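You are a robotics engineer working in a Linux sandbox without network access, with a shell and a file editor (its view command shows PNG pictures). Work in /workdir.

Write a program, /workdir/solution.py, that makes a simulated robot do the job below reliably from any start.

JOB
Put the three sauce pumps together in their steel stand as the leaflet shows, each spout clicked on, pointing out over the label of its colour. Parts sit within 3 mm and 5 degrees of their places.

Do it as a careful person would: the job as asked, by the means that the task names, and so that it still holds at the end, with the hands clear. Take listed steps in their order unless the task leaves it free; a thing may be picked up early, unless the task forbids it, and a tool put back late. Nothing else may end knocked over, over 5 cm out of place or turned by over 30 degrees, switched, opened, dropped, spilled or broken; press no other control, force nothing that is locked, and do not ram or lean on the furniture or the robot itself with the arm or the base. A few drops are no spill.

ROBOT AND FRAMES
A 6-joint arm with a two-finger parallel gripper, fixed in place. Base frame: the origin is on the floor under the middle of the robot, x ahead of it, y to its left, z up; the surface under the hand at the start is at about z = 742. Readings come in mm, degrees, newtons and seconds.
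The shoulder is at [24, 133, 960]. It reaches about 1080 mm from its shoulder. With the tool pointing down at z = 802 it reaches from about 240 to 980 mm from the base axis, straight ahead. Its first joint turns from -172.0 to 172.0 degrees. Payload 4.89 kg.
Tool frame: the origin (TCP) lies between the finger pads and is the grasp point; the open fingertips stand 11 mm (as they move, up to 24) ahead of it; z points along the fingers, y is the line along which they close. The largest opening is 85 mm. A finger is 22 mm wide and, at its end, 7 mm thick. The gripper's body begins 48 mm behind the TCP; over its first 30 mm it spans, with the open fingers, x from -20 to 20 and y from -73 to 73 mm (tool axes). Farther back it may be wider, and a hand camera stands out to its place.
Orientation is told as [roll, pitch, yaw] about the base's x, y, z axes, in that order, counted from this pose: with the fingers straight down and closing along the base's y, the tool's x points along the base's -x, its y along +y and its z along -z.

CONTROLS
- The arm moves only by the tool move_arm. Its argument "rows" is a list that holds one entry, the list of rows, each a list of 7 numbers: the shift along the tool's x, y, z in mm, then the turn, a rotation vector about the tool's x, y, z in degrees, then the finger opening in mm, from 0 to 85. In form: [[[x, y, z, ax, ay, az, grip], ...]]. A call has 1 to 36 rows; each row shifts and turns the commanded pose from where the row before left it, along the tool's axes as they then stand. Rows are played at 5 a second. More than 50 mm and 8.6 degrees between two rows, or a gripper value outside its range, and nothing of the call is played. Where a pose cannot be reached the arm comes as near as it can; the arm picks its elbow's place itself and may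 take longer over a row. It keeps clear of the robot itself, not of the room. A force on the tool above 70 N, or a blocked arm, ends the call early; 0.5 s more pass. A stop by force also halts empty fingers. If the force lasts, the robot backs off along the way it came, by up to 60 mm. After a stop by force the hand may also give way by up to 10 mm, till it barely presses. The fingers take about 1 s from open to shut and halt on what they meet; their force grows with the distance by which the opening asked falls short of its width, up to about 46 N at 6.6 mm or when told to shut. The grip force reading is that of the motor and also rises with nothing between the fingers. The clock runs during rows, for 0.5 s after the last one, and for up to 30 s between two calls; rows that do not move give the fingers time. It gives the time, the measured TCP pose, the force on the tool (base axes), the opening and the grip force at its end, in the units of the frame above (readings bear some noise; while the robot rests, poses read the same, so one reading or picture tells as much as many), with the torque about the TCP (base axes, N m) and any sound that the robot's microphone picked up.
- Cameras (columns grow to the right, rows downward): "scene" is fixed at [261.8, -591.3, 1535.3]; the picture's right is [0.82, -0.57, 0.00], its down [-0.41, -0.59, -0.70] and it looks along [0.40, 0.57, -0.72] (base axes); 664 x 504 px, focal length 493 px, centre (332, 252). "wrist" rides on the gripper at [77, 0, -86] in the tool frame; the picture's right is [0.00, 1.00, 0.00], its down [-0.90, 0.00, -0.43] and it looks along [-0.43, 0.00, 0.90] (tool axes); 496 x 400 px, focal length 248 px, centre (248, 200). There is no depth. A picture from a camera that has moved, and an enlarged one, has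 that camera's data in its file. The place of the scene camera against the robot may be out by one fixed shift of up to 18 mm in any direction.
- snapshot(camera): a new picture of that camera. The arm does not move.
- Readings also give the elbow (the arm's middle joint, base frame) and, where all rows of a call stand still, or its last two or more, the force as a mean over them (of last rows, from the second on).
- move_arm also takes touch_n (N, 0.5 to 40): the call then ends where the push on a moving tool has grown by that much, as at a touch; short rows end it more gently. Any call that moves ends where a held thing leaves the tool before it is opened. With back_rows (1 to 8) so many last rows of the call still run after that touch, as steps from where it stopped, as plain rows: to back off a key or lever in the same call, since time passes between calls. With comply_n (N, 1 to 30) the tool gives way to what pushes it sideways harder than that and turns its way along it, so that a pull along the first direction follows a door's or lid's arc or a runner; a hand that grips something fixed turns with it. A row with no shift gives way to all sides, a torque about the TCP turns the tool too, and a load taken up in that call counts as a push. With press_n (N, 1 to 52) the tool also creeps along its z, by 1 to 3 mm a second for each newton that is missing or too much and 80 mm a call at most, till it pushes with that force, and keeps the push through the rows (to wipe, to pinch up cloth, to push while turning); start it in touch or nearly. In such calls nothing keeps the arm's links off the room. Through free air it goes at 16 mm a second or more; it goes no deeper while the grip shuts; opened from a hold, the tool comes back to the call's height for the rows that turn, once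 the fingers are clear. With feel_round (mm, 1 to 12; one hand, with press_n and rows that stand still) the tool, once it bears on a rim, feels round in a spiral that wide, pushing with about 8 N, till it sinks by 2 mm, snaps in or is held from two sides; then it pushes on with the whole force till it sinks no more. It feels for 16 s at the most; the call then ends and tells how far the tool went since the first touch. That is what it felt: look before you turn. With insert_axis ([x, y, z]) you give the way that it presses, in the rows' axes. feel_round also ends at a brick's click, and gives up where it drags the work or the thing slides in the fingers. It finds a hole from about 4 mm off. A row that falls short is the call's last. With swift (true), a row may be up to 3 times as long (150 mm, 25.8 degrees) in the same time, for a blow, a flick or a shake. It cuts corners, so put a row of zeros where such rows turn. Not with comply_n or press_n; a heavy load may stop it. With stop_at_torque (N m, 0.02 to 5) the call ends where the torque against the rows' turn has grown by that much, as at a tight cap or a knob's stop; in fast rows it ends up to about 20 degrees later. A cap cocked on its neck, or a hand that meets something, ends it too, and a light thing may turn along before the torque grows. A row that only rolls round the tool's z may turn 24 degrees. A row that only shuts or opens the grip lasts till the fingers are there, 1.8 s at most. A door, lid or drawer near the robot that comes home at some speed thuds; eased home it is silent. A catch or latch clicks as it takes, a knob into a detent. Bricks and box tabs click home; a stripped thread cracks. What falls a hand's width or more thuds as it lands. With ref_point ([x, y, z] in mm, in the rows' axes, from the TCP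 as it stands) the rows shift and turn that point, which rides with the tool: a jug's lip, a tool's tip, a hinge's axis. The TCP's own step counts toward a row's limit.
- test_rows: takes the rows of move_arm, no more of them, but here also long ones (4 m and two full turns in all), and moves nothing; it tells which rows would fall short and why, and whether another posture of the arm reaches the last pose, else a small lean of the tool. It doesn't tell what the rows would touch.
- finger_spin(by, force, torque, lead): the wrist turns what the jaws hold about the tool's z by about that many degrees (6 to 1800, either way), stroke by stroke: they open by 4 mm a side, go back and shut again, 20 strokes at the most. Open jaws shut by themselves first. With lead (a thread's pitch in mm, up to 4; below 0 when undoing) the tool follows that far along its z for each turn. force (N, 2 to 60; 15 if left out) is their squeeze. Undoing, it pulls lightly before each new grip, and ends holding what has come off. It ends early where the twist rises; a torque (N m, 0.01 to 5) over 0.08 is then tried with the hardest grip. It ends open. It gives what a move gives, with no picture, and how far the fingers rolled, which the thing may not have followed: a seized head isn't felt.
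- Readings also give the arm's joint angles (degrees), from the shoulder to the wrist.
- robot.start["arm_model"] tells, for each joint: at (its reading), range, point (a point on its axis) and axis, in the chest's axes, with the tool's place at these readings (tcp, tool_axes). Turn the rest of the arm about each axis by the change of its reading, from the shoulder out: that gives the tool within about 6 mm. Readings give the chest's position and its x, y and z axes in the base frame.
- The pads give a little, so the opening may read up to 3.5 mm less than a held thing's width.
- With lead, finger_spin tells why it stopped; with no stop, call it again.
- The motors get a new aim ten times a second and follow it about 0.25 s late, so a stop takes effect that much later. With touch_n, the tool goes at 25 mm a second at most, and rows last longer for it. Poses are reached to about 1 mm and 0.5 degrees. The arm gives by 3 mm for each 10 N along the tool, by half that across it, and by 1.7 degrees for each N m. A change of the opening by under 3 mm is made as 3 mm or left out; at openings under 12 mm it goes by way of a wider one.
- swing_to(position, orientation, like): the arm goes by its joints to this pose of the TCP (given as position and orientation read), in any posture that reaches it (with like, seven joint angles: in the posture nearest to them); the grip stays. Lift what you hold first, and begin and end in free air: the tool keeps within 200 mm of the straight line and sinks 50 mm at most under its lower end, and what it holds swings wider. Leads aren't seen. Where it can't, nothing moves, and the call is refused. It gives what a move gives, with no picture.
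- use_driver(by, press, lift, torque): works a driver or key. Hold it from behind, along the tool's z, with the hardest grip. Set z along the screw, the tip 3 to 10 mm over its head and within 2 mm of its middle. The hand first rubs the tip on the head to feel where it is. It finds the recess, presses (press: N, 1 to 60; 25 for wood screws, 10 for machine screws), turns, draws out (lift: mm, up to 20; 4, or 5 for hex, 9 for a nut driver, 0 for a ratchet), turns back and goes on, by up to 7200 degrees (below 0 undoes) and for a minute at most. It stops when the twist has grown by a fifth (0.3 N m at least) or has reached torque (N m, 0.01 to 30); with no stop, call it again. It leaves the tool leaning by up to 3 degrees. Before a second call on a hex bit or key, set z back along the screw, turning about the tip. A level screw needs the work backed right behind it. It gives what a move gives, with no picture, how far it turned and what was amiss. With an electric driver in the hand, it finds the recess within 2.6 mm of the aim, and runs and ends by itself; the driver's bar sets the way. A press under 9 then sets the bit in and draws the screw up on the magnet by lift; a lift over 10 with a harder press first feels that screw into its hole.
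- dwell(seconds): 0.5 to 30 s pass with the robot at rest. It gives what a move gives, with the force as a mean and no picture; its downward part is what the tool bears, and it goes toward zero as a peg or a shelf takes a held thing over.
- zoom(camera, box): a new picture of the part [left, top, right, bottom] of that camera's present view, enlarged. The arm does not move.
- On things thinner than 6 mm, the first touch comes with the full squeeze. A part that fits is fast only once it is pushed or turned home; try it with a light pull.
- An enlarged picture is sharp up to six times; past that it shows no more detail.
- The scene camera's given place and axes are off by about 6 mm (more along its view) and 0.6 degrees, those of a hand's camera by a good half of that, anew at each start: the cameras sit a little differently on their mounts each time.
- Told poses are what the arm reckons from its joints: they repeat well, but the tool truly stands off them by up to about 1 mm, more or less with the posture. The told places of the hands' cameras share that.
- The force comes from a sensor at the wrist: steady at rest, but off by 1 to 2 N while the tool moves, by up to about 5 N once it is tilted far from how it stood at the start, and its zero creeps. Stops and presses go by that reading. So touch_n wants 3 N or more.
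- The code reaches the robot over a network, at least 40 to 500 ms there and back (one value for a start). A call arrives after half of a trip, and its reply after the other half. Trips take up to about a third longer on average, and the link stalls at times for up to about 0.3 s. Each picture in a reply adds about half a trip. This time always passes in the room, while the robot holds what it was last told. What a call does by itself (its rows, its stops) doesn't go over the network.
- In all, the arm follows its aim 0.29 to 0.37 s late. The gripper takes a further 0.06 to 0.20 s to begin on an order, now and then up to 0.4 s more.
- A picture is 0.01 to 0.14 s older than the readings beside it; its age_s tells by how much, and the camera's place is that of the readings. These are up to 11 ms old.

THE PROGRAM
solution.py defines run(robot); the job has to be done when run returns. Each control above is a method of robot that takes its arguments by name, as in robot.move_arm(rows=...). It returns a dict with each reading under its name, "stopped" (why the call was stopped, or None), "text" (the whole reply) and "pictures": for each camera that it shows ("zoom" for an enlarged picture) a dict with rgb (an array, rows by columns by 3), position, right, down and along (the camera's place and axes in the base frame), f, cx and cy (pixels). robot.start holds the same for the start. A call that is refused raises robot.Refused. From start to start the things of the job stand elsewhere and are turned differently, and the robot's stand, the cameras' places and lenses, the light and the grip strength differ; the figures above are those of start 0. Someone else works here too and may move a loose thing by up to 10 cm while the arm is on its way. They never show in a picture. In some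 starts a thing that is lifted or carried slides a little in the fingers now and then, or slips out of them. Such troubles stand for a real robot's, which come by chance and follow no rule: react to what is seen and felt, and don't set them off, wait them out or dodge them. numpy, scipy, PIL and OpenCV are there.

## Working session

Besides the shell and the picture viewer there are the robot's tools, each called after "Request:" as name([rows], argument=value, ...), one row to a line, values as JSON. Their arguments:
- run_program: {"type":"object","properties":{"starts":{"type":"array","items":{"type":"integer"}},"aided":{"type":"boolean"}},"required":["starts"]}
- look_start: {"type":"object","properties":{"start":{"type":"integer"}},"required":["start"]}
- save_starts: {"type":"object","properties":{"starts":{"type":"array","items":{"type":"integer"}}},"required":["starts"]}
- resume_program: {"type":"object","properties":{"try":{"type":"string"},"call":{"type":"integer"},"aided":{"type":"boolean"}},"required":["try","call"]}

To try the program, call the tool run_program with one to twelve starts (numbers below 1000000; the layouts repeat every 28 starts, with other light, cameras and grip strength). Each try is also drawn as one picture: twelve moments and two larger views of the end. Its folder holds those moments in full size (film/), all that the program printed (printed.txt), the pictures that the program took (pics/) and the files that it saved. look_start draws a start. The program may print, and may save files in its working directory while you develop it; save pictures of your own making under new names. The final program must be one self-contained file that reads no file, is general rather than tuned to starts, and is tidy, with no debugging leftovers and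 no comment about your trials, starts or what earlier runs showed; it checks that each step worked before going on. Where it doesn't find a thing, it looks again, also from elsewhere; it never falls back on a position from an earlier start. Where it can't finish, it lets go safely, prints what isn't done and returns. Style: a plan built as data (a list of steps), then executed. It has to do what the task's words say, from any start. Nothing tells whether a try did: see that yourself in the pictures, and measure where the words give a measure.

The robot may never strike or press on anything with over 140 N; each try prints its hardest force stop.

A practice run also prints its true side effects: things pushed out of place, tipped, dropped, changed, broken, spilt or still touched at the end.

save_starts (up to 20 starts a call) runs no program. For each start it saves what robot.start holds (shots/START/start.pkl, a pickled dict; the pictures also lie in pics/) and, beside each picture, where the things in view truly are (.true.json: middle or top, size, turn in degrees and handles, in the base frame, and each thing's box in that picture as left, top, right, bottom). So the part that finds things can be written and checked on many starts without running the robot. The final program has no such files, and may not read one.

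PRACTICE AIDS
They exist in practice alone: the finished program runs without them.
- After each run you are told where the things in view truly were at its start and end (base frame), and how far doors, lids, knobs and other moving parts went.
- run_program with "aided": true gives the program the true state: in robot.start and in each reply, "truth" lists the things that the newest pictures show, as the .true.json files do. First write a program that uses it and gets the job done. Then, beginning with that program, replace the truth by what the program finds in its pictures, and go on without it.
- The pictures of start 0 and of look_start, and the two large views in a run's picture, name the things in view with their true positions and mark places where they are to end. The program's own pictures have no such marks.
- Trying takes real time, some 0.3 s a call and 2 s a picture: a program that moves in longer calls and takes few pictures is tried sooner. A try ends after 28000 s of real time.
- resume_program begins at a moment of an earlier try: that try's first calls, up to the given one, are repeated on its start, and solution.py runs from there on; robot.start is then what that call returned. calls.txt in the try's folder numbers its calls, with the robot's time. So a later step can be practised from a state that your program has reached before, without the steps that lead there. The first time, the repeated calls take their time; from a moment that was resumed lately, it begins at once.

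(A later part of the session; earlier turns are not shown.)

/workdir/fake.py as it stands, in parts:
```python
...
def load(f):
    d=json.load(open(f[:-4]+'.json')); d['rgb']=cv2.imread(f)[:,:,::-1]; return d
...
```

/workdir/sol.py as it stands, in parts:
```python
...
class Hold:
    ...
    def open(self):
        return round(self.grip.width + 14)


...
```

Request:
run_program(starts=[200,201,202,203,204,205,206,207,208,209,210,211])

```text
start 200: the program ran to its end; ended at 712 s after 313 calls; force stops 0; side effects: none; picture: runs/052_start200/film.png
truly, at the start (base frame, mm): sauce pump stand middle [608.0, -99.0, 766.0], turned -82.0 degrees; sauce pot middle [779.0, -50.0, 786.0], turned 137.0 degrees; pump lid middle [745.0, 167.0, 755.0], turned 157.0 degrees; pump barrel middle [721.0, -298.0, 800.0], turned -93.0 degrees; pump plunger middle [718.0, -360.0, 798.0], turned -93.0 degrees; sauce pot middle [695.0, 377.0, 786.0], turned -16.0 degrees; pump lid middle [399.0, 20.0, 753.0], turned -37.0 degrees; pump barrel middle [951.0, -422.0, 794.0], turned 112.0 degrees; pump plunger middle [780.0, -363.0, 798.0], turned -93.0 degrees; sauce pot middle [978.0, 202.0, 785.0], turned 157.0 degrees; pump lid middle [585.0, 337.0, 755.0], turned 174.0 degrees; pump barrel middle [851.0, -463.0, 796.0], turned -11.0 degrees; pump plunger middle [842.0, -365.0, 798.0], turned -93.0 degrees; red spout middle [607.0, -312.0, 755.0], turned 165.0 degrees; yellow spout middle [524.0, -408.0, 754.0], turned -84.0 degrees; brown spout middle [739.0, -173.0, 755.0], turned -23.0 degrees
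truly, at the end (base frame, mm): sauce pump stand middle [608.0, -99.0, 766.0], turned -82.0 degrees; sauce pot middle [608.0, -99.0, 794.0], turned 98.0 degrees; pump lid middle [620.0, -183.0, 846.0], turned -82.0 degrees; pump barrel middle [574.0, -17.0, 819.0], turned -67.0 degrees; pump plunger middle [586.0, -101.0, 866.0], turned -83.0 degrees; sauce pot middle [596.0, -14.0, 794.0], turned -82.0 degrees; pump lid middle [596.0, -14.0, 846.0], turned -82.0 degrees; pump barrel middle [598.0, -187.0, 819.0], turned 105.0 degrees; pump plunger middle [597.0, -187.0, 866.0], turned -96.0 degrees; sauce pot middle [620.0, -183.0, 794.0], turned 98.0 degrees; pump lid middle [608.0, -98.0, 846.0], turned -82.0 degrees; pump barrel middle [586.0, -101.0, 819.0], turned 14.0 degrees; pump plunger middle [574.0, -17.0, 867.0], turned -82.0 degrees; red spout middle [552.0, -20.0, 922.0], turned -82.0 degrees; yellow spout middle [564.0, -105.0, 922.0], turned -81.0 degrees; brown spout middle [575.0, -190.0, 922.0], turned -81.0 degrees
All three pumps are together.

start 201: the program ran to its end; ended at 568 s after 295 calls; force stops 0; side effects: none; picture: runs/052_start201/film.png
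truly, at the start (base frame, mm): sauce pump stand middle [565.0, 0.0, 766.0], turned -90.0 degrees; sauce pot middle [714.0, 171.0, 786.0], turned 94.0 degrees; pump lid middle [408.0, 134.0, 753.0], turned -161.0 degrees; pump barrel middle [441.0, 9.0, 794.0], turned 119.0 degrees; pump plunger middle [616.0, -295.0, 798.0], turned -87.0 degrees; sauce pot middle [753.0, 275.0, 786.0], turned 85.0 degrees; pump lid middle [465.0, 260.0, 755.0], turned -68.0 degrees; pump barrel middle [700.0, 21.0, 796.0], turned -48.0 degrees; pump plunger middle [678.0, -291.0, 798.0], turned -87.0 degrees; sauce pot middle [911.0, 372.0, 785.0], turned -144.0 degrees; pump lid middle [640.0, 428.0, 755.0], turned -72.0 degrees; pump barrel middle [678.0, -128.0, 796.0], turned 69.0 degrees; pump plunger middle [740.0, -288.0, 798.0], turned -87.0 degrees; red spout middle [508.0, -215.0, 755.0], turned -65.0 degrees; yellow spout middle [487.0, -300.0, 755.0], turned -86.0 degrees; brown spout middle [384.0, -106.0, 754.0], turned 173.0 degrees
truly, at the end (base frame, mm): sauce pump stand middle [565.0, 0.0, 766.0], turned -90.0 degrees; sauce pot middle [565.0, 86.0, 794.0], turned 90.0 degrees; pump lid middle [565.0, -86.0, 846.0], turned -90.0 degrees; pump barrel middle [542.0, 0.0, 819.0], turned 118.0 degrees; pump plunger middle [543.0, -85.0, 866.0], turned -74.0 degrees; sauce pot middle [565.0, 1.0, 794.0], turned 90.0 degrees; pump lid middle [565.0, 86.0, 846.0], turned -90.0 degrees; pump barrel middle [542.0, 86.0, 819.0], turned -34.0 degrees; pump plunger middle [542.0, 0.0, 866.0], turned -75.0 degrees; sauce pot middle [565.0, -85.0, 794.0], turned -90.0 degrees; pump lid middle [564.0, 0.0, 846.0], turned -90.0 degrees; pump barrel middle [543.0, -86.0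, 819.0], turned 70.0 degrees; pump plunger middle [543.0, 85.0, 866.0], turned -60.0 degrees; red spout middle [520.0, 86.0, 922.0], turned -91.0 degrees; yellow spout middle [520.0, 0.0, 922.0], turned -90.0 degrees; brown spout middle [521.0, -86.0, 922.0], turned -90.0 degrees
All three pumps are together.

start 202: the program ran to its end; ended at 698 s after 328 calls; force stops 0; side effects: none; picture: runs/052_start202/film.png
truly, at the start (base frame, mm): sauce pump stand middle [539.0, 32.0, 766.0], turned 157.0 degrees; sauce pot middle [744.0, 199.0, 786.0], turned -173.0 degrees; pump lid middle [582.0, 235.0, 755.0], turned -114.0 degrees; pump barrel middle [847.0, 143.0, 796.0], turned 10.0 degrees; pump plunger middle [684.0, -266.0, 798.0], turned -85.0 degrees; sauce pot middle [906.0, 342.0, 786.0], turned -78.0 degrees; pump lid middle [756.0, 351.0, 755.0], turned -87.0 degrees; pump barrel middle [954.0, -202.0, 794.0], turned -8.0 degrees; pump plunger middle [746.0, -260.0, 798.0], turned -85.0 degrees; sauce pot middle [740.0, 473.0, 786.0], turned -157.0 degrees; pump lid middle [624.0, 422.0, 755.0], turned -3.0 degrees; pump barrel middle [739.0, -109.0, 796.0], turned 170.0 degrees; pump plunger middle [807.0, -254.0, 798.0], turned -85.0 degrees; red spout middle [482.0, -194.0, 754.0], turned 21.0 degrees; yellow spout middle [574.0, -158.0, 755.0], turned -58.0 degrees; brown spout middle [750.0, 45.0, 755.0], turned -154.0 degrees
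truly, at the end (base frame, mm): sauce pump stand middle [539.0, 32.0, 766.0], turned 157.0 degrees; sauce pot middle [539.0, 32.0, 794.0], turned -23.0 degrees; pump lid middle [539.0, 32.0, 845.0], turned 157.0 degrees; pump barrel middle [627.0, 18.0, 819.0], turned 5.0 degrees; pump plunger middle [547.0, 52.0, 866.0], turned -67.0 degrees; sauce pot middle [460.0, 66.0, 793.0], turned -23.0 degrees; pump lid middle [617.0, -2.0, 846.0], turned 157.0 degrees; pump barrel middle [468.0, 86.0, 818.0], turned -60.0 degrees; pump plunger middle [468.0, 86.0, 865.0], turned -67.0 degrees; sauce pot middle [618.0, -1.0, 794.0], turned 157.0 degrees; pump lid middle [459.0, 66.0, 845.0], turned 157.0 degrees; pump barrel middle [547.0, 52.0, 818.0], turned 179.0 degrees; pump plunger middle [627.0, 18.0, 866.0], turned -66.0 degrees; red spout middle [635.0, 38.0, 922.0], turned 157.0 degrees; yellow spout middle [555.0, 73.0, 921.0], turned 157.0 degrees; brown spout middle [476.0, 107.0, 920.0], turned 157.0 degrees
All three pumps are together.

start 203: the program ran to its end; ended at 810 s after 338 calls; force stops 0; side effects: none; picture: runs/052_start203/film.png
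truly, at the start (base frame, mm): sauce pump stand middle [630.0, 42.0, 766.0], turned -88.0 degrees; sauce pot middle [884.0, 294.0, 786.0], turned -174.0 degrees; pump lid middle [564.0, 271.0, 755.0], turned -19.0 degrees; pump barrel middle [910.0, -402.0, 794.0], turned -164.0 degrees; pump plunger middle [688.0, -313.0, 798.0], turned -81.0 degrees; sauce pot middle [728.0, 282.0, 786.0], turned 128.0 degrees; pump lid middle [808.0, 430.0, 755.0], turned -47.0 degrees; pump barrel middle [791.0, -15.0, 796.0], turned -142.0 degrees; pump plunger middle [750.0, -304.0, 798.0], turned -81.0 degrees; sauce pot middle [668.0, 518.0, 785.0], turned -93.0 degrees; pump lid middle [561.0, 396.0, 755.0], turned -105.0 degrees; pump barrel middle [837.0, -82.0, 796.0], turned 99.0 degrees; pump plunger middle [811.0, -295.0, 798.0], turned -81.0 degrees; red spout middle [541.0, -162.0, 754.0], turned 24.0 degrees; yellow spout middle [737.0, -131.0, 755.0], turned 180.0 degrees; brown spout middle [561.0, -294.0, 755.0], turned -53.0 degrees
truly, at the end (base frame, mm): sauce pump stand middle [630.0, 42.0, 766.0], turned -88.0 degrees; sauce pot middle [634.0, -45.0, 794.0], turned 93.0 degrees; pump lid middle [634.0, -45.0, 846.0], turned -88.0 degrees; pump barrel middle [612.0, -46.0, 819.0], turned -140.0 degrees; pump plunger middle [612.0, -46.0, 866.0], turned -57.0 degrees; sauce pot middle [627.0, 127.0, 794.0], turned 92.0 degrees; pump lid middle [626.0, 127.0, 846.0], turned -88.0 degrees; pump barrel middle [608.0, 40.0, 819.0], turned -139.0 degrees; pump plunger middle [609.0, 40.0, 866.0], turned -72.0 degrees; sauce pot middle [631.0, 42.0, 794.0], turned -88.0 degrees; pump lid middle [631.0, 41.0, 846.0], turned -88.0 degrees; pump barrel middle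 [604.0, 126.0, 819.0], turned 114.0 degrees; pump plunger middle [604.0, 127.0, 867.0], turned -58.0 degrees; red spout middle [582.0, 126.0, 922.0], turned -87.0 degrees; yellow spout middle [586.0, 39.0, 922.0], turned -87.0 degrees; brown spout middle [590.0, -47.0, 922.0], turned -88.0 degrees
Trouble (fit the lid of pump 1): the lid slipped out of the fingers.
Trouble (fit the lid of pump 1): the lid slipped out of the fingers.
Trouble (fit the lid of pump 1): the lid isn't between the fingers.
All three pumps are together.

start 204: the program ran to its end; ended at 663 s after 305 calls; force stops 0; side effects: none; picture: runs/052_start204/film.png
truly, at the start (base frame, mm): sauce pump stand middle [730.0, -51.0, 766.0], turned -93.0 degrees; sauce pot middle [874.0, 90.0, 786.0], turned -12.0 degrees; pump lid middle [528.0, 116.0, 753.0], turned -84.0 degrees; pump barrel middle [689.0, -230.0, 796.0], turned 62.0 degrees; pump plunger middle [763.0, -326.0, 798.0], turned -90.0 degrees; sauce pot middle [958.0, 292.0, 786.0], turned 98.0 degrees; pump lid middle [696.0, 263.0, 755.0], turned -94.0 degrees; pump barrel middle [864.0, -143.0, 796.0], turned 170.0 degrees; pump plunger middle [825.0, -326.0, 798.0], turned -90.0 degrees; sauce pot middle [875.0, 440.0, 785.0], turned -98.0 degrees; pump lid middle [631.0, 355.0, 755.0], turned -90.0 degrees; pump barrel middle [1000.0, -331.0, 794.0], turned 0.0 degrees; pump plunger middle [887.0, -326.0, 798.0], turned -90.0 degrees; red spout middle [512.0, -216.0, 754.0], turned 4.0 degrees; yellow spout middle [554.0, -366.0, 754.0], turned -91.0 degrees; brown spout middle [601.0, -66.0, 754.0], turned 138.0 degrees
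truly, at the end (base frame, mm): sauce pump stand middle [730.0, -51.0, 766.0], turned -93.0 degrees; sauce pot middle [735.0, 35.0, 794.0], turned -93.0 degrees; pump lid middle [734.0, 35.0, 846.0], turned -93.0 degrees; pump barrel middle [712.0, 37.0, 819.0], turned 87.0 degrees; pump plunger middle [707.0, -50.0, 866.0], turned -74.0 degrees; sauce pot middle [727.0, -137.0, 794.0], turned 87.0 degrees; pump lid middle [730.0, -51.0, 846.0], turned -93.0 degrees; pump barrel middle [708.0, -50.0, 819.0], turned 173.0 degrees; pump plunger middle [712.0, 36.0, 867.0], turned -62.0 degrees; sauce pot middle [730.0, -51.0, 794.0], turned -93.0 degrees; pump lid middle [726.0, -137.0, 846.0], turned -92.0 degrees; pump barrel middle [704.0, -136.0, 819.0], turned 28.0 degrees; pump plunger middle [704.0, -136.0, 866.0], turned -78.0 degrees; red spout middle [689.0, 37.0, 922.0], turned -93.0 degrees; yellow spout middle [685.0, -49.0, 922.0], turned -93.0 degrees; brown spout middle [682.0, -135.0, 922.0], turned -93.0 degrees
All three pumps are together.

start 205: the program ran to its end; ended at 626 s after 294 calls; force stops 0; side effects: none; picture: runs/052_start205/film.png
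truly, at the start (base frame, mm): sauce pump stand middle [411.0, -434.0, 766.0], turned 31.0 degrees; sauce pot middle [718.0, -404.0, 786.0], turned -98.0 degrees; pump lid middle [597.0, -316.0, 755.0], turned -150.0 degrees; pump barrel middle [486.0, -601.0, 796.0], turned 89.0 degrees; pump plunger middle [291.0, -717.0, 798.0], turned -125.0 degrees; sauce pot middle [799.0, -307.0, 786.0], turned 38.0 degrees; pump lid middle [687.0, -221.0, 755.0], turned -77.0 degrees; pump barrel middle [531.0, -530.0, 796.0], turned -140.0 degrees; pump plunger middle [342.0, -753.0, 798.0], turned -125.0 degrees; sauce pot middle [886.0, -219.0, 786.0], turned -56.0 degrees; pump lid middle [800.0, -135.0, 755.0], turned -110.0 degrees; pump barrel middle [539.0, -651.0, 796.0], turned -53.0 degrees; pump plunger middle [392.0, -789.0, 798.0], turned -125.0 degrees; red spout middle [104.0, -588.0, 754.0], turned 145.0 degrees; yellow spout middle [207.0, -623.0, 755.0], turned 2.0 degrees; brown spout middle [204.0, -508.0, 754.0], turned -126.0 degrees
truly, at the end (base frame, mm): sauce pump stand middle [411.0, -434.0, 766.0], turned 31.0 degrees; sauce pot middle [337.0, -479.0, 794.0], turned -149.0 degrees; pump lid middle [484.0, -390.0, 846.0], turned 31.0 degrees; pump barrel middle [495.0, -408.0, 819.0], turned 91.0 degrees; pump plunger middle [423.0, -454.0, 866.0], turned -104.0 degrees; sauce pot middle [484.0, -390.0, 794.0], turned 31.0 degrees; pump lid middle [337.0, -479.0, 846.0], turned 31.0 degrees; pump barrel middle [423.0, -454.0, 819.0], turned -137.0 degrees; pump plunger middle [348.0, -497.0, 866.0], turned -133.0 degrees; sauce pot middle [410.0, -435.0, 794.0], turned -149.0 degrees; pump lid middle [411.0, -435.0, 846.0], turned 31.0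 degrees; pump barrel middle [348.0, -497.0, 819.0], turned -66.0 degrees; pump plunger middle [495.0, -409.0, 867.0], turned -105.0 degrees; red spout middle [360.0, -516.0, 922.0], turned 31.0 degrees; yellow spout middle [434.0, -473.0, 922.0], turned 31.0 degrees; brown spout middle [507.0, -428.0, 922.0], turned 31.0 degrees
All three pumps are together.

start 206: the program ran to its end; ended at 724 s after 310 calls; force stops 0; side effects: none; picture: runs/052_start206/film.png
truly, at the start (base frame, mm): sauce pump stand middle [688.0, -32.0, 766.0], turned -81.0 degrees; sauce pot middle [781.0, 169.0, 786.0], turned -92.0 degrees; pump lid middle [500.0, 126.0, 753.0], turned -84.0 degrees; pump barrel middle [843.0, 48.0, 796.0], turned 161.0 degrees; pump plunger middle [709.0, -348.0, 798.0], turned -97.0 degrees; sauce pot middle [848.0, 262.0, 786.0], turned -73.0 degrees; pump lid middle [508.0, 221.0, 754.0], turned -104.0 degrees; pump barrel middle [829.0, -143.0, 796.0], turned -38.0 degrees; pump plunger middle [770.0, -356.0, 798.0], turned -97.0 degrees; sauce pot middle [748.0, 368.0, 786.0], turned 98.0 degrees; pump lid middle [577.0, 401.0, 755.0], turned 58.0 degrees; pump barrel middle [836.0, -21.0, 796.0], turned 60.0 degrees; pump plunger middle [832.0, -363.0, 798.0], turned -97.0 degrees; red spout middle [980.0, -356.0, 754.0], turned 54.0 degrees; yellow spout middle [527.0, -293.0, 754.0], turned 24.0 degrees; brown spout middle [508.0, -3.0, 754.0], turned -180.0 degrees
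truly, at the end (base frame, mm): sauce pump stand middle [688.0, -32.0, 766.0], turned -81.0 degrees; sauce pot middle [702.0, -117.0, 794.0], turned -80.0 degrees; pump lid middle [674.0, 52.0, 846.0], turned -81.0 degrees; pump barrel middle [666.0, -36.0, 819.0], turned 95.0 degrees; pump plunger middle [680.0, -120.0, 866.0], turned -81.0 degrees; sauce pot middle [688.0, -33.0, 794.0], turned -81.0 degrees; pump lid middle [688.0, -33.0, 846.0], turned -81.0 degrees; pump barrel middle [652.0, 49.0, 819.0], turned -28.0 degrees; pump plunger middle [667.0, -36.0, 866.0], turned -80.0 degrees; sauce pot middle [674.0, 52.0, 794.0], turned 99.0 degrees; pump lid middle [702.0, -117.0, 846.0], turned -80.0 degrees; pump barrel middle [681.0, -120.0, 819.0], turned 54.0 degrees; pump plunger middle [653.0, 49.0, 866.0], turned -67.0 degrees; red spout middle [631.0, 46.0, 922.0], turned -81.0 degrees; yellow spout middle [645.0, -40.0, 922.0], turned -81.0 degrees; brown spout middle [658.0, -124.0, 922.0], turned -81.0 degrees
Trouble (fit the barrel of pump 1): the barrel slipped out of the fingers.
All three pumps are together.

start 207: the program ran to its end; ended at 551 s after 281 calls; force stops 0; side effects: none; picture: runs/052_start207/film.png
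truly, at the start (base frame, mm): sauce pump stand middle [615.0, -50.0, 766.0], turned -90.0 degrees; sauce pot middle [686.0, 139.0, 786.0], turned -87.0 degrees; pump lid middle [458.0, 164.0, 754.0], turned 56.0 degrees; pump barrel middle [748.0, -264.0, 796.0], turned 68.0 degrees; pump plunger middle [614.0, -361.0, 798.0], turned -93.0 degrees; sauce pot middle [788.0, 234.0, 786.0], turned -70.0 degrees; pump lid middle [763.0, -6.0, 755.0], turned -112.0 degrees; pump barrel middle [825.0, -392.0, 796.0], turned 30.0 degrees; pump plunger middle [676.0, -364.0, 798.0], turned -93.0 degrees; sauce pot middle [739.0, 432.0, 786.0], turned 58.0 degrees; pump lid middle [613.0, 286.0, 755.0], turned -154.0 degrees; pump barrel middle [887.0, -319.0, 794.0], turned 17.0 degrees; pump plunger middle [738.0, -367.0, 798.0], turned -93.0 degrees; red spout middle [482.0, -68.0, 754.0], turned 6.0 degrees; yellow spout middle [443.0, -208.0, 754.0], turned -86.0 degrees; brown spout middle [768.0, -118.0, 755.0], turned -127.0 degrees
truly, at the end (base frame, mm): sauce pump stand middle [615.0, -50.0, 766.0], turned -90.0 degrees; sauce pot middle [615.0, 36.0, 794.0], turned -90.0 degrees; pump lid middle [614.0, -135.0, 846.0], turned -90.0 degrees; pump barrel middle [592.0, 36.0, 819.0], turned 83.0 degrees; pump plunger middle [594.0, -50.0, 866.0], turned -52.0 degrees; sauce pot middle [615.0, -50.0, 794.0], turned -90.0 degrees; pump lid middle [615.0, 36.0, 846.0], turned -90.0 degrees; pump barrel middle [593.0, -50.0, 819.0], turned 44.0 degrees; pump plunger middle [592.0, 37.0, 866.0], turned -75.0 degrees; sauce pot middle [615.0, -136.0, 794.0], turned 90.0 degrees; pump lid middle [615.0, -50.0, 846.0], turned -90.0 degrees; pump barrel middle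 [593.0, -135.0, 819.0], turned 16.0 degrees; pump plunger middle [593.0, -135.0, 867.0], turned -90.0 degrees; red spout middle [570.0, 37.0, 922.0], turned -90.0 degrees; yellow spout middle [571.0, -50.0, 922.0], turned -90.0 degrees; brown spout middle [571.0, -136.0, 922.0], turned -90.0 degrees
All three pumps are together.

start 208: the program ran to its end; ended at 783 s after 335 calls; force stops 0; side effects: none; picture: runs/052_start208/film.png
truly, at the start (base frame, mm): sauce pump stand middle [618.0, -91.0, 766.0], turned -89.0 degrees; sauce pot middle [445.0, -24.0, 785.0], turned -29.0 degrees; pump lid middle [554.0, 111.0, 755.0], turned -82.0 degrees; pump barrel middle [487.0, -150.0, 794.0], turned 9.0 degrees; pump plunger middle [651.0, -377.0, 798.0], turned -92.0 degrees; sauce pot middle [769.0, 228.0, 786.0], turned -13.0 degrees; pump lid middle [587.0, 208.0, 755.0], turned -81.0 degrees; pump barrel middle [809.0, -451.0, 796.0], turned -44.0 degrees; pump plunger middle [713.0, -379.0, 798.0], turned -92.0 degrees; sauce pot middle [772.0, 402.0, 785.0], turned 76.0 degrees; pump lid middle [564.0, 355.0, 755.0], turned 10.0 degrees; pump barrel middle [744.0, -48.0, 796.0], turned -178.0 degrees; pump plunger middle [775.0, -380.0, 798.0], turned -92.0 degrees; red spout middle [527.0, -395.0, 755.0], turned 81.0 degrees; yellow spout middle [760.0, -160.0, 755.0], turned 76.0 degrees; brown spout middle [339.0, -213.0, 754.0], turned -109.0 degrees
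truly, at the end (base frame, mm): sauce pump stand middle [618.0, -91.0, 766.0], turned -89.0 degrees; sauce pot middle [618.0, -177.0, 794.0], turned -89.0 degrees; pump lid middle [618.0, -177.0, 846.0], turned -89.0 degrees; pump barrel middle [595.0, -92.0, 819.0], turned 11.0 degrees; pump plunger middle [595.0, -92.0, 866.0], turned -77.0 degrees; sauce pot middle [618.0, -92.0, 794.0], turned -89.0 degrees; pump lid middle [616.0, -5.0, 846.0], turned -89.0 degrees; pump barrel middle [595.0, -177.0, 819.0], turned -29.0 degrees; pump plunger middle [596.0, -177.0, 866.0], turned -74.0 degrees; sauce pot middle [616.0, -5.0, 794.0], turned 91.0 degrees; pump lid middle [617.0, -91.0, 846.0], turned -89.0 degrees; pump barrel middle [594.0, -6.0, 819.0], turned -178.0 degrees; pump plunger middle [594.0, -6.0, 866.0], turned -74.0 degrees; red spout middle [572.0, -6.0, 922.0], turned -90.0 degrees; yellow spout middle [572.0, -92.0, 922.0], turned -89.0 degrees; brown spout middle [573.0, -178.0, 922.0], turned -89.0 degrees
Trouble (fit the plunger of pump 2): the plunger slipped out of the fingers.
All three pumps are together.

start 209: the program ran to its end; ended at 761 s after 355 calls; force stops 0; side effects: none; picture: runs/052_start209/film.png
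truly, at the start (base frame, mm): sauce pump stand middle [441.0, -86.0, 766.0], turned -176.0 degrees; sauce pot middle [693.0, -63.0, 786.0], turned 172.0 degrees; pump lid middle [570.0, 127.0, 755.0], turned 110.0 degrees; pump barrel middle [650.0, -213.0, 796.0], turned -149.0 degrees; pump plunger middle [598.0, -401.0, 798.0], turned -89.0 degrees; sauce pot middle [744.0, 228.0, 786.0], turned -119.0 degrees; pump lid middle [358.0, 127.0, 753.0], turned 75.0 degrees; pump barrel middle [568.0, -253.0, 796.0], turned -74.0 degrees; pump plunger middle [660.0, -400.0, 798.0], turned -89.0 degrees; sauce pot middle [729.0, 348.0, 786.0], turned 114.0 degrees; pump lid middle [422.0, 251.0, 754.0], turned -107.0 degrees; pump barrel middle [621.0, 7.0, 796.0], turned 174.0 degrees; pump plunger middle [722.0, -398.0, 798.0], turned -89.0 degrees; red spout middle [508.0, -348.0, 755.0], turned -97.0 degrees; yellow spout middle [467.0, -415.0, 755.0], turned -91.0 degrees; brown spout middle [492.0, -227.0, 755.0], turned -30.0 degrees
truly, at the end (base frame, mm): sauce pump stand middle [441.0, -86.0, 766.0], turned -176.0 degrees; sauce pot middle [356.0, -91.0, 793.0], turned -177.0 degrees; pump lid middle [355.0, -90.0, 845.0], turned -177.0 degrees; pump barrel middle [440.0, -62.0, 818.0], turned -155.0 degrees; pump plunger middle [440.0, -62.0, 866.0], turned -83.0 degrees; sauce pot middle [528.0, -80.0, 794.0], turned -176.0 degrees; pump lid middle [441.0, -84.0, 845.0], turned -177.0 degrees; pump barrel middle [526.0, -57.0, 819.0], turned -58.0 degrees; pump plunger middle [354.0, -67.0, 865.0], turned -73.0 degrees; sauce pot middle [441.0, -85.0, 794.0], turned 3.0 degrees; pump lid middle [527.0, -79.0, 846.0], turned -176.0 degrees; pump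 barrel middle [354.0, -68.0, 818.0], turned 147.0 degrees; pump plunger middle [526.0, -56.0, 866.0], turned -86.0 degrees; red spout middle [524.0, -34.0, 922.0], turned -177.0 degrees; yellow spout middle [438.0, -40.0, 921.0], turned -176.0 degrees; brown spout middle [352.0, -45.0, 920.0], turned -176.0 degrees
Trouble (fit the lid of pump 3): the lid slipped out of the fingers.
All three pumps are together.

start 210: the program ran to its end; ended at 613 s after 306 calls; force stops 0; side effects: none; picture: runs/052_start210/film.png
truly, at the start (base frame, mm): sauce pump stand middle [547.0, -9.0, 766.0], turned -11.0 degrees; sauce pot middle [726.0, 162.0, 786.0], turned -142.0 degrees; pump lid middle [528.0, 140.0, 755.0], turned -106.0 degrees; pump barrel middle [817.0, -403.0, 796.0], turned -93.0 degrees; pump plunger middle [645.0, -309.0, 798.0], turned -91.0 degrees; sauce pot middle [899.0, 233.0, 785.0], turned 67.0 degrees; pump lid middle [580.0, 241.0, 755.0], turned -87.0 degrees; pump barrel middle [748.0, -26.0, 796.0], turned 90.0 degrees; pump plunger middle [707.0, -310.0, 798.0], turned -91.0 degrees; sauce pot middle [724.0, 448.0, 786.0], turned -49.0 degrees; pump lid middle [564.0, 359.0, 755.0], turned 96.0 degrees; pump barrel middle [851.0, -338.0, 794.0], turned -130.0 degrees; pump plunger middle [769.0, -311.0, 798.0], turned -91.0 degrees; red spout middle [444.0, -218.0, 754.0], turned -129.0 degrees; yellow spout middle [527.0, -313.0, 755.0], turned -91.0 degrees; brown spout middle [670.0, -148.0, 755.0], turned -121.0 degrees
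truly, at the end (base frame, mm): sauce pump stand middle [547.0, -9.0, 766.0], turned -11.0 degrees; sauce pot middle [632.0, -25.0, 794.0], turned 170.0 degrees; pump lid middle [631.0, -26.0, 846.0], turned -10.0 degrees; pump barrel middle [627.0, -47.0, 819.0], turned -74.0 degrees; pump plunger middle [542.0, -31.0, 866.0], turned -84.0 degrees; sauce pot middle [547.0, -9.0, 794.0], turned 169.0 degrees; pump lid middle [547.0, -9.0, 845.0], turned -11.0 degrees; pump barrel middle [458.0, -14.0, 818.0], turned 80.0 degrees; pump plunger middle [626.0, -47.0, 866.0], turned -84.0 degrees; sauce pot middle [463.0, 7.0, 793.0], turned 169.0 degrees; pump lid middle [463.0, 8.0, 845.0], turned -11.0 degrees; pump barrel middle [542.0, -30.0, 818.0], turned -127.0 degrees; pump plunger middle [458.0, -15.0, 865.0], turned -84.0 degrees; red spout middle [454.0, -37.0, 920.0], turned -10.0 degrees; yellow spout middle [538.0, -53.0, 921.0], turned -11.0 degrees; brown spout middle [622.0, -69.0, 922.0], turned -10.0 degrees
All three pumps are together.

start 211: the program ran to its end; ended at 656 s after 313 calls; force stops 0; side effects: none; picture: runs/052_start211/film.png
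truly, at the start (base frame, mm): sauce pump stand middle [623.0, -98.0, 766.0], turned -95.0 degrees; sauce pot middle [727.0, 112.0, 786.0], turned -85.0 degrees; pump lid middle [509.0, 150.0, 755.0], turned 172.0 degrees; pump barrel middle [454.0, -250.0, 794.0], turned -167.0 degrees; pump plunger middle [654.0, -387.0, 798.0], turned -88.0 degrees; sauce pot middle [755.0, -3.0, 786.0], turned 1.0 degrees; pump lid middle [650.0, 195.0, 755.0], turned -95.0 degrees; pump barrel middle [906.0, -386.0, 794.0], turned -2.0 degrees; pump plunger middle [716.0, -385.0, 798.0], turned -88.0 degrees; sauce pot middle [782.0, 240.0, 786.0], turned 150.0 degrees; pump lid middle [449.0, 374.0, 753.0], turned -175.0 degrees; pump barrel middle [792.0, -105.0, 796.0], turned 137.0 degrees; pump plunger middle [778.0, -382.0, 798.0], turned -88.0 degrees; red spout middle [550.0, -339.0, 755.0], turned -131.0 degrees; yellow spout middle [440.0, -137.0, 754.0], turned 7.0 degrees; brown spout middle [768.0, -209.0, 755.0], turned 149.0 degrees
truly, at the end (base frame, mm): sauce pump stand middle [623.0, -98.0, 766.0], turned -95.0 degrees; sauce pot middle [623.0, -97.0, 794.0], turned -95.0 degrees; pump lid middle [623.0, -97.0, 846.0], turned -95.0 degrees; pump barrel middle [607.0, -10.0, 819.0], turned -140.0 degrees; pump plunger middle [593.0, -181.0, 866.0], turned -72.0 degrees; sauce pot middle [615.0, -184.0, 794.0], turned -95.0 degrees; pump lid middle [630.0, -12.0, 846.0], turned -95.0 degrees; pump barrel middle [593.0, -181.0, 819.0], turned -51.0 degrees; pump plunger middle [601.0, -96.0, 866.0], turned -80.0 degrees; sauce pot middle [630.0, -11.0, 794.0], turned 85.0 degrees; pump lid middle [616.0, -184.0, 846.0], turned -95.0 degrees; pump barrel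 middle [601.0, -96.0, 819.0], turned 132.0 degrees; pump plunger middle [608.0, -10.0, 867.0], turned -80.0 degrees; red spout middle [586.0, -8.0, 922.0], turned -95.0 degrees; yellow spout middle [579.0, -94.0, 922.0], turned -95.0 degrees; brown spout middle [571.0, -179.0, 922.0], turned -96.0 degrees
Trouble (fit the plunger of pump 3): the plunger slipped out of the fingers.
All three pumps are together.
```

```bash
cd /workdir && cmp solution.py final.py && echo same; ls runs/052_start200 runs/052_start200/film; for s in 200 203; do echo == $s; cat runs/052_start$s/printed.txt; done; grep -c . runs/052_start200/calls.txt; sed -n 1,5p runs/052_start200/calls.txt | cut -c1-200
```

```text
same
runs/052_start200:
calls.txt
film
film.png
pics
printed.txt
solution.py

runs/052_start200/film:
00_0s.png
01_17s.png
02_45s.png
03_109s.png
04_139s.png
05_177s.png
06_221s.png
07_277s.png
08_344s.png
09_479s.png
10_595s.png
11_712s.png
== 200
All three pumps are together.
== 203
Trouble (fit the lid of pump 1): the lid slipped out of the fingers.
Trouble (fit the lid of pump 1): the lid slipped out of the fingers.
Trouble (fit the lid of pump 1): the lid isn't between the fingers.
All three pumps are together.
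313
1 0.2 s snapshot
2 5.2 s move_arm
3 5.6 s snapshot
4 8.3 s move_arm
5 8.7 s snapshot
```

View /workdir/runs/052_start203/film.png

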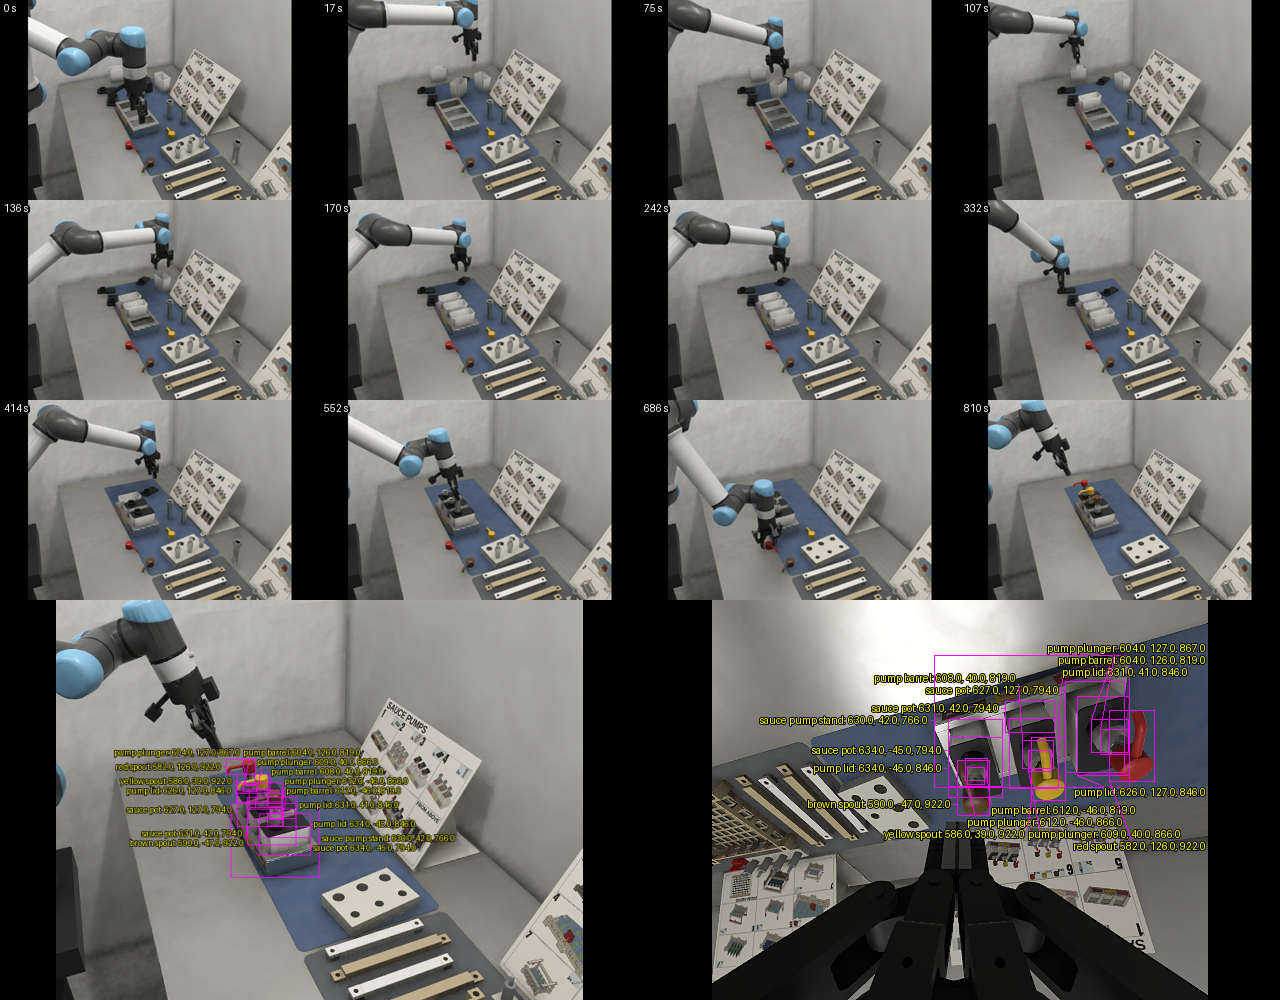

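```bash
cd /workdir && cat > tmp/check052.py <<'EOF'
import numpy as np
# stand x y yaw; then pots, lids, barrels, plungers, spouts (red, yellow, brown) as x y z yaw
D = {
200: ((608,-99,-82), [(608,-99,794,98),(596,-14,794,-82),(620,-183,794,98)], [(620,-183,846,-82),(596,-14,846,-82),(608,-98,846,-82)], [(574,-17,819),(598,-187,819),(586,-101,819)], [(586,-101,866),(597,-187,866),(574,-17,867)], [(552,-20,922,-82),(564,-105,922,-81),(575,-190,922,-81)]),
201: ((565,0,-90), [(565,86,794,90),(565,1,794,90),(565,-85,794,-90)], [(565,-86,846,-90),(565,86,846,-90),(564,0,846,-90)], [(542,0,819),(542,86,819),(543,-86,819)], [(543,-85,866),(542,0,866),(543,85,866)], [(520,86,922,-91),(520,0,922,-90),(521,-86,922,-90)]),
202: ((539,32,157), [(539,32,794,-23),(460,66,793,-23),(618,-1,794,157)], [(539,32,845,157),(617,-2,846,157),(459,66,845,157)], [(627,18,819),(468,86,818),(547,52,818)], [(547,52,866),(468,86,865),(627,18,866)], [(635,38,922,157),(555,73,921,157),(476,107,920,157)]),
203: ((630,42,-88), [(634,-45,794,93),(627,127,794,92),(631,42,794,-88)], [(634,-45,846,-88),(626,127,846,-88),(631,41,846,-88)], [(612,-46,819),(608,40,819),(604,126,819)], [(612,-46,866),(609,40,866),(604,127,867)], [(582,126,922,-87),(586,39,922,-87),(590,-47,922,-88)]),
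204: ((730,-51,-93), [(735,35,794,-93),(727,-137,794,87),(730,-51,794,-93)], [(734,35,846,-93),(730,-51,846,-93),(726,-137,846,-92)], [(712,37,819),(708,-50,819),(704,-136,819)], [(707,-50,866),(712,36,867),(704,-136,866)], [(689,37,922,-93),(685,-49,922,-93),(682,-135,922,-93)]),
205: ((411,-434,31), [(337,-479,794,-149),(484,-390,794,31),(410,-435,794,-149)], [(484,-390,846,31),(337,-479,846,31),(411,-435,846,31)], [(495,-408,819),(423,-454,819),(348,-497,819)], [(423,-454,866),(348,-497,866),(495,-409,867)], [(360,-516,922,31),(434,-473,922,31),(507,-428,922,31)]),
206: ((688,-32,-81), [(702,-117,794,-80),(688,-33,794,-81),(674,52,794,99)], [(674,52,846,-81),(688,-33,846,-81),(702,-117,846,-80)], [(666,-36,819),(652,49,819),(681,-120,819)], [(680,-120,866),(667,-36,866),(653,49,866)], [(631,46,922,-81),(645,-40,922,-81),(658,-124,922,-81)]),
207: ((615,-50,-90), [(615,36,794,-90),(615,-50,794,-90),(615,-136,794,90)], [(614,-135,846,-90),(615,36,846,-90),(615,-50,846,-90)], [(592,36,819),(593,-50,819),(593,-135,819)], [(594,-50,866),(592,37,866),(593,-135,867)], [(570,37,922,-90),(571,-50,922,-90),(571,-136,922,-90)]),
208: ((618,-91,-89), [(618,-177,794,-89),(618,-92,794,-89),(616,-5,794,91)], [(618,-177,846,-89),(616,-5,846,-89),(617,-91,846,-89)], [(595,-92,819),(595,-177,819),(594,-6,819)], [(595,-92,866),(596,-177,866),(594,-6,866)], [(572,-6,922,-90),(572,-92,922,-89),(573,-178,922,-89)]),
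209: ((441,-86,-176), [(356,-91,793,-177),(528,-80,794,-176),(441,-85,794,3)], [(355,-90,845,-177),(441,-84,845,-177),(527,-79,846,-176)], [(440,-62,818),(526,-57,819),(354,-68,818)], [(440,-62,866),(354,-67,865),(526,-56,866)], [(524,-34,922,-177),(438,-40,921,-176),(352,-45,920,-176)]),
210: ((547,-9,-11), [(632,-25,794,170),(547,-9,794,169),(463,7,793,169)], [(631,-26,846,-10),(547,-9,845,-11),(463,8,845,-11)], [(627,-47,819),(458,-14,818),(542,-30,818)], [(542,-31,866),(626,-47,866),(458,-15,865)], [(454,-37,920,-10),(538,-53,921,-11),(622,-69,922,-10)]),
211: ((623,-98,-95), [(623,-97,794,-95),(615,-184,794,-95),(630,-11,794,85)], [(623,-97,846,-95),(630,-12,846,-95),(616,-184,846,-95)], [(607,-10,819),(593,-181,819),(601,-96,819)], [(593,-181,866),(601,-96,866),(608,-10,867)], [(586,-8,922,-95),(579,-94,922,-95),(571,-179,922,-96)]),
}
Y0=[0,0,-22.2,-22.2,-44.8]; Z=[794,846,819,866.5,922]; PER=[180,360,0,0,360]
for s,(st,*groups) in D.items():
    a=np.radians(st[2]); R=np.array([[np.cos(a),np.sin(a)],[-np.sin(a),np.cos(a)]])
    out=[]; 
    for g,y0,z,per in zip(groups,Y0,Z,PER):
        bays=[];w=0;ang=0;dz=0
        for p in g:
            x,y=R@(np.array(p[:2])-st[:2]); b=round(x/86.1); bays.append(b)
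            w=max(w,np.hypot(x-86.1*b,y-y0)); dz=max(dz,abs(p[2]-z))
            if per: ang=max(ang,abs((p[3]-st[2]+per/2)%per-per/2))
        assert sorted(bays)==[-1,0,1]
        out.append(f"{w:.1f}/{dz:.1f}/{ang:.0f}")
    print(s,'  '.join(out),' red,yellow,brown bays',bays)
EOF
python tmp/check052.py; ls runs/052_start200/pics | head -30; ls runs/052_start200/pics | wc -l; ls runs/052_start200/pics | tail -8; cat runs/052_start200/pics/$(ls runs/052_start200/pics | grep json | tail -1)
```

```text
200 1.3/0.0/0  1.3/0.0/0  1.1/0.0/0  1.1/0.5/0  0.8/0.0/1  red,yellow,brown bays [-1, 0, 1]
201 1.1/0.0/0  1.0/0.0/0  0.8/0.0/0  1.1/0.5/0  0.8/0.0/1  red,yellow,brown bays [-1, 0, 1]
202 0.7/1.0/0  1.3/1.0/0  0.8/1.0/0  0.8/1.5/0  1.8/2.0/0  red,yellow,brown bays [-1, 0, 1]
203 1.4/0.0/1  1.4/0.0/0  1.7/0.0/0  1.7/0.5/0  2.2/0.0/1  red,yellow,brown bays [-1, 0, 1]
204 1.5/0.0/0  0.5/0.0/1  0.9/0.0/0  0.8/0.5/0  1.3/0.0/0  red,yellow,brown bays [-1, 0, 1]
205 1.4/0.0/0  1.0/0.0/0  1.4/0.0/0  1.3/0.5/0  0.9/0.0/0  red,yellow,brown bays [-1, 0, 1]
206 1.2/0.0/1  1.2/0.0/1  1.5/0.0/0  1.1/0.5/0  1.6/0.0/0  red,yellow,brown bays [-1, 0, 1]
207 0.1/0.0/0  1.5/0.0/0  1.1/0.0/0  1.2/0.5/0  0.9/0.0/0  red,yellow,brown bays [-1, 0, 1]
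208 1.5/0.0/0  1.5/0.0/0  2.4/0.0/0  1.4/0.5/0  1.7/0.0/1  red,yellow,brown bays [-1, 0, 1]
209 1.3/1.0/1  2.0/1.0/1  1.9/1.0/0  2.9/1.5/0  2.3/2.0/1  red,yellow,brown bays [-1, 0, 1]
210 0.7/1.0/1  0.8/1.0/1  1.1/1.0/0  1.3/1.5/0  1.1/2.0/1  red,yellow,brown bays [-1, 0, 1]
211 1.3/0.0/0  1.0/0.0/0  1.4/0.0/0  0.9/0.5/0  0.9/0.0/1  red,yellow,brown bays [-1, 0, 1]
000_scene.json
000_scene.png
000_wrist.json
000_wrist.png
001_scene.json
001_scene.png
003_wrist.json
003_wrist.png
006_wrist.json
006_wrist.png
009_wrist.json
009_wrist.png
011_wrist.json
011_wrist.png
014_wrist.json
014_wrist.png
016_wrist.json
016_wrist.png
019_wrist.json
019_wrist.png
021_wrist.json
021_wrist.png
024_wrist.json
024_wrist.png
027_wrist.json
027_wrist.png
030_wrist.json
030_wrist.png
033_wrist.json
033_wrist.png
178
351_zoom.json
351_zoom.png
354_wrist.json
354_wrist.png
356_wrist.json
356_wrist.png
358_wrist.json
358_wrist.png
{"position": [452.9, -118.5, 1061.8], "right": [0.5006, 0.8657, 0.0043], "down": [0.6105, -0.3566, 0.7072], "along": [0.6137, -0.3515, -0.707], "f": 247.5, "cx": 248.0, "cy": 200.0, "age_s": 0.036}
```

```bash
cd /workdir && cat > tmp/lab052.py <<'EOF'
import json,glob,numpy as np,cv2,re
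src=open('tmp/check052.py').read().split('Y0=')[0]; exec(src)
tiles=[]
for s,(st,*g) in D.items():
    a=np.radians(st[2]); ex=np.array([np.cos(a),np.sin(a),0]); ey=np.array([-np.sin(a),np.cos(a),0]); o=np.array([st[0],st[1],766.])
    labs=[o+b*86.1*ex-66*ey for b in(-1,0,1)]
    best=None
    for f in sorted(glob.glob(f'runs/052_start{s}/pics/*_wrist.json')):
        c=json.load(open(f)); P=np.array(c['position']); A=np.array([c['right'],c['down'],c['along']])
        q=(np.array(labs)-P)@A.T; uv=q[:,:2]/q[:,2:]*c['f']+[c['cx'],c['cy']]
        face=-(P-labs[1])@ey/np.linalg.norm(P-labs[1])
        if (q[:,2]>0).all() and (uv>25).all() and (uv<[470,285]).all():
            sc=face
            if best is None or sc>best[0]: best=(sc,f,uv)
    im=cv2.imread(best[1].replace('.json','.png'))
    # letter: colour of the spout that truly ended over this place
    for sp,n in zip(g[4],'RYB'):
        k=np.argmin([np.linalg.norm(l[:2]-sp[:2]) for l in labs]); u,v=best[2][k]
        cv2.putText(im,n,(int(u)-7,int(v)-24),0,0.7,(0,255,0),2)
    m=best[2].mean(0).astype(int); im=cv2.copyMakeBorder(im,160,160,160,160,0)[m[1]+40:m[1]+280,m[0]:m[0]+320].copy()
    cv2.putText(im,str(s),(4,20),0,0.7,(255,255,0),2); tiles.append(im)
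cv2.imwrite('tmp/lab052.png',np.vstack([np.hstack(tiles[i:i+4]) for i in(0,4,8)]))
T=[]
for s in D:
    f=sorted(glob.glob(f'runs/052_start{s}/film/*.png'))[-1]; im=cv2.resize(cv2.imread(f),(400,304)); cv2.putText(im,str(s),(4,20),0,0.7,(255,255,0),2); T.append(im)
cv2.imwrite('tmp/end052.png',np.vstack([np.hstack(T[i:i+4]) for i in(0,4,8)]))
EOF
python tmp/lab052.py
```

```text
(no output)
```

View /workdir/tmp/lab052.png

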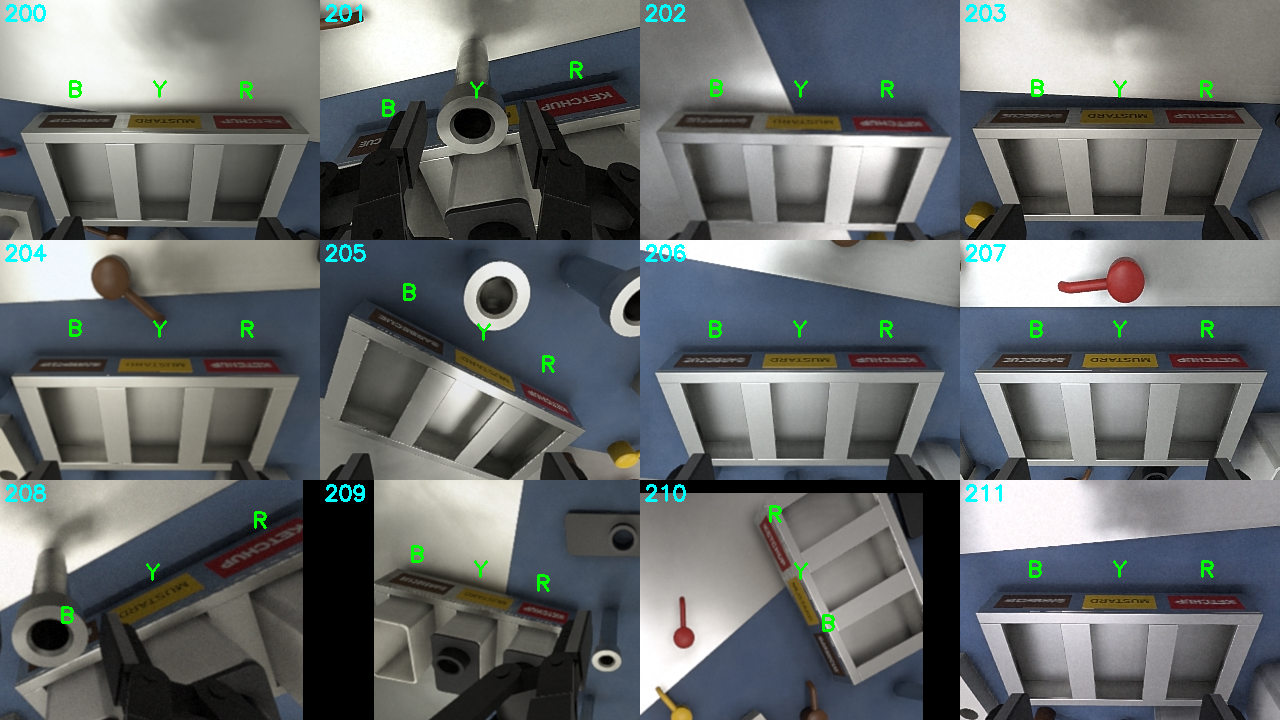

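View /workdir/tmp/end052.png

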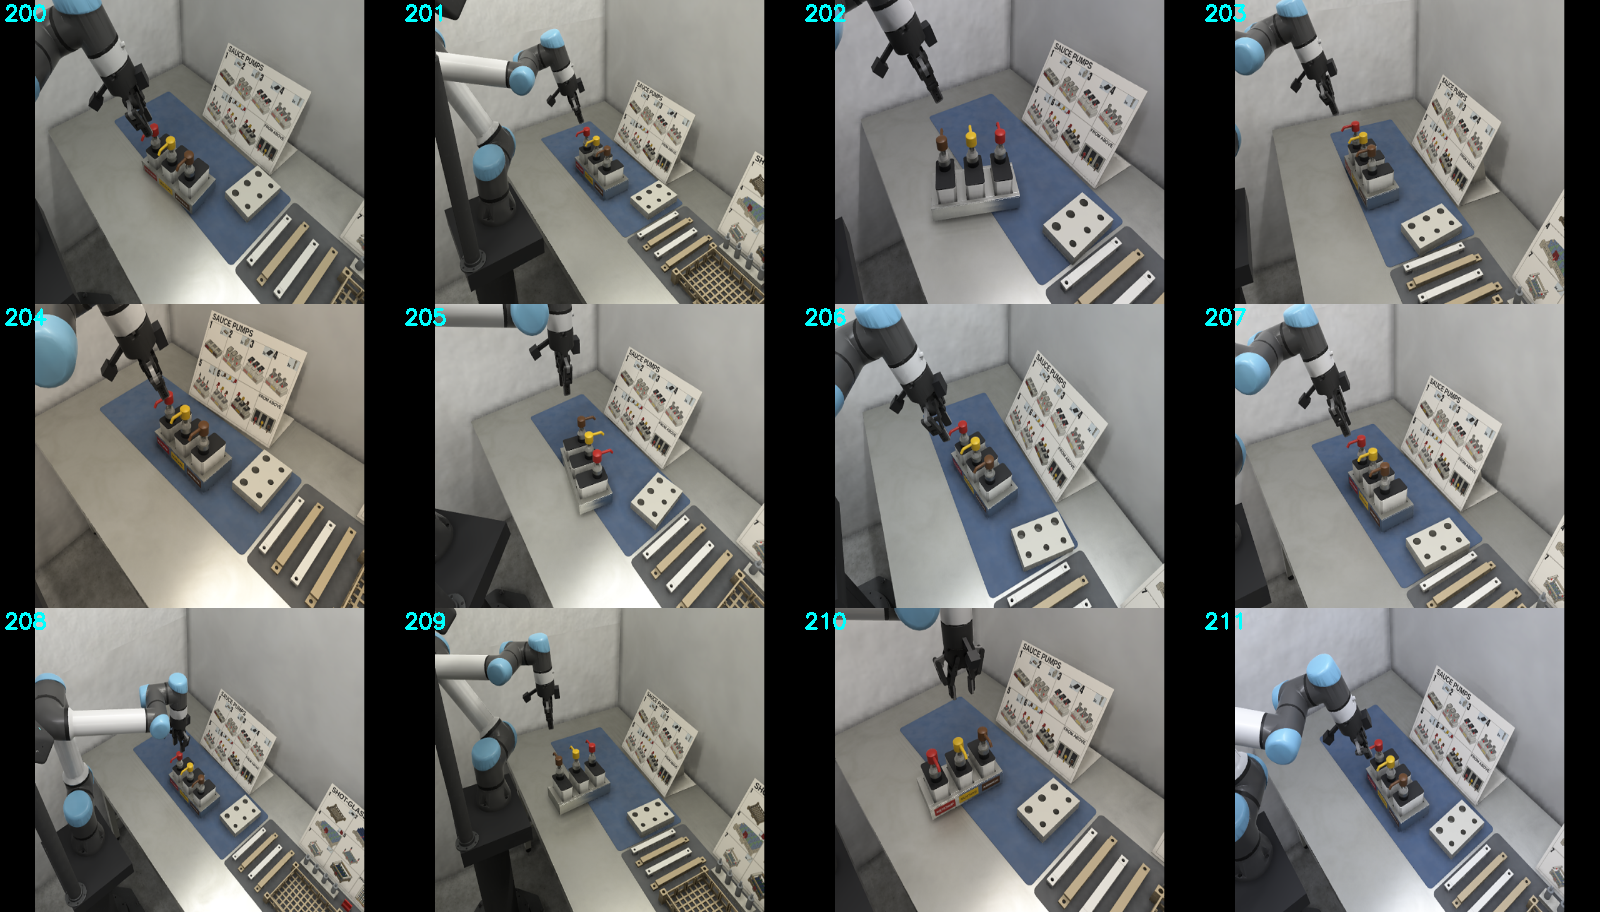

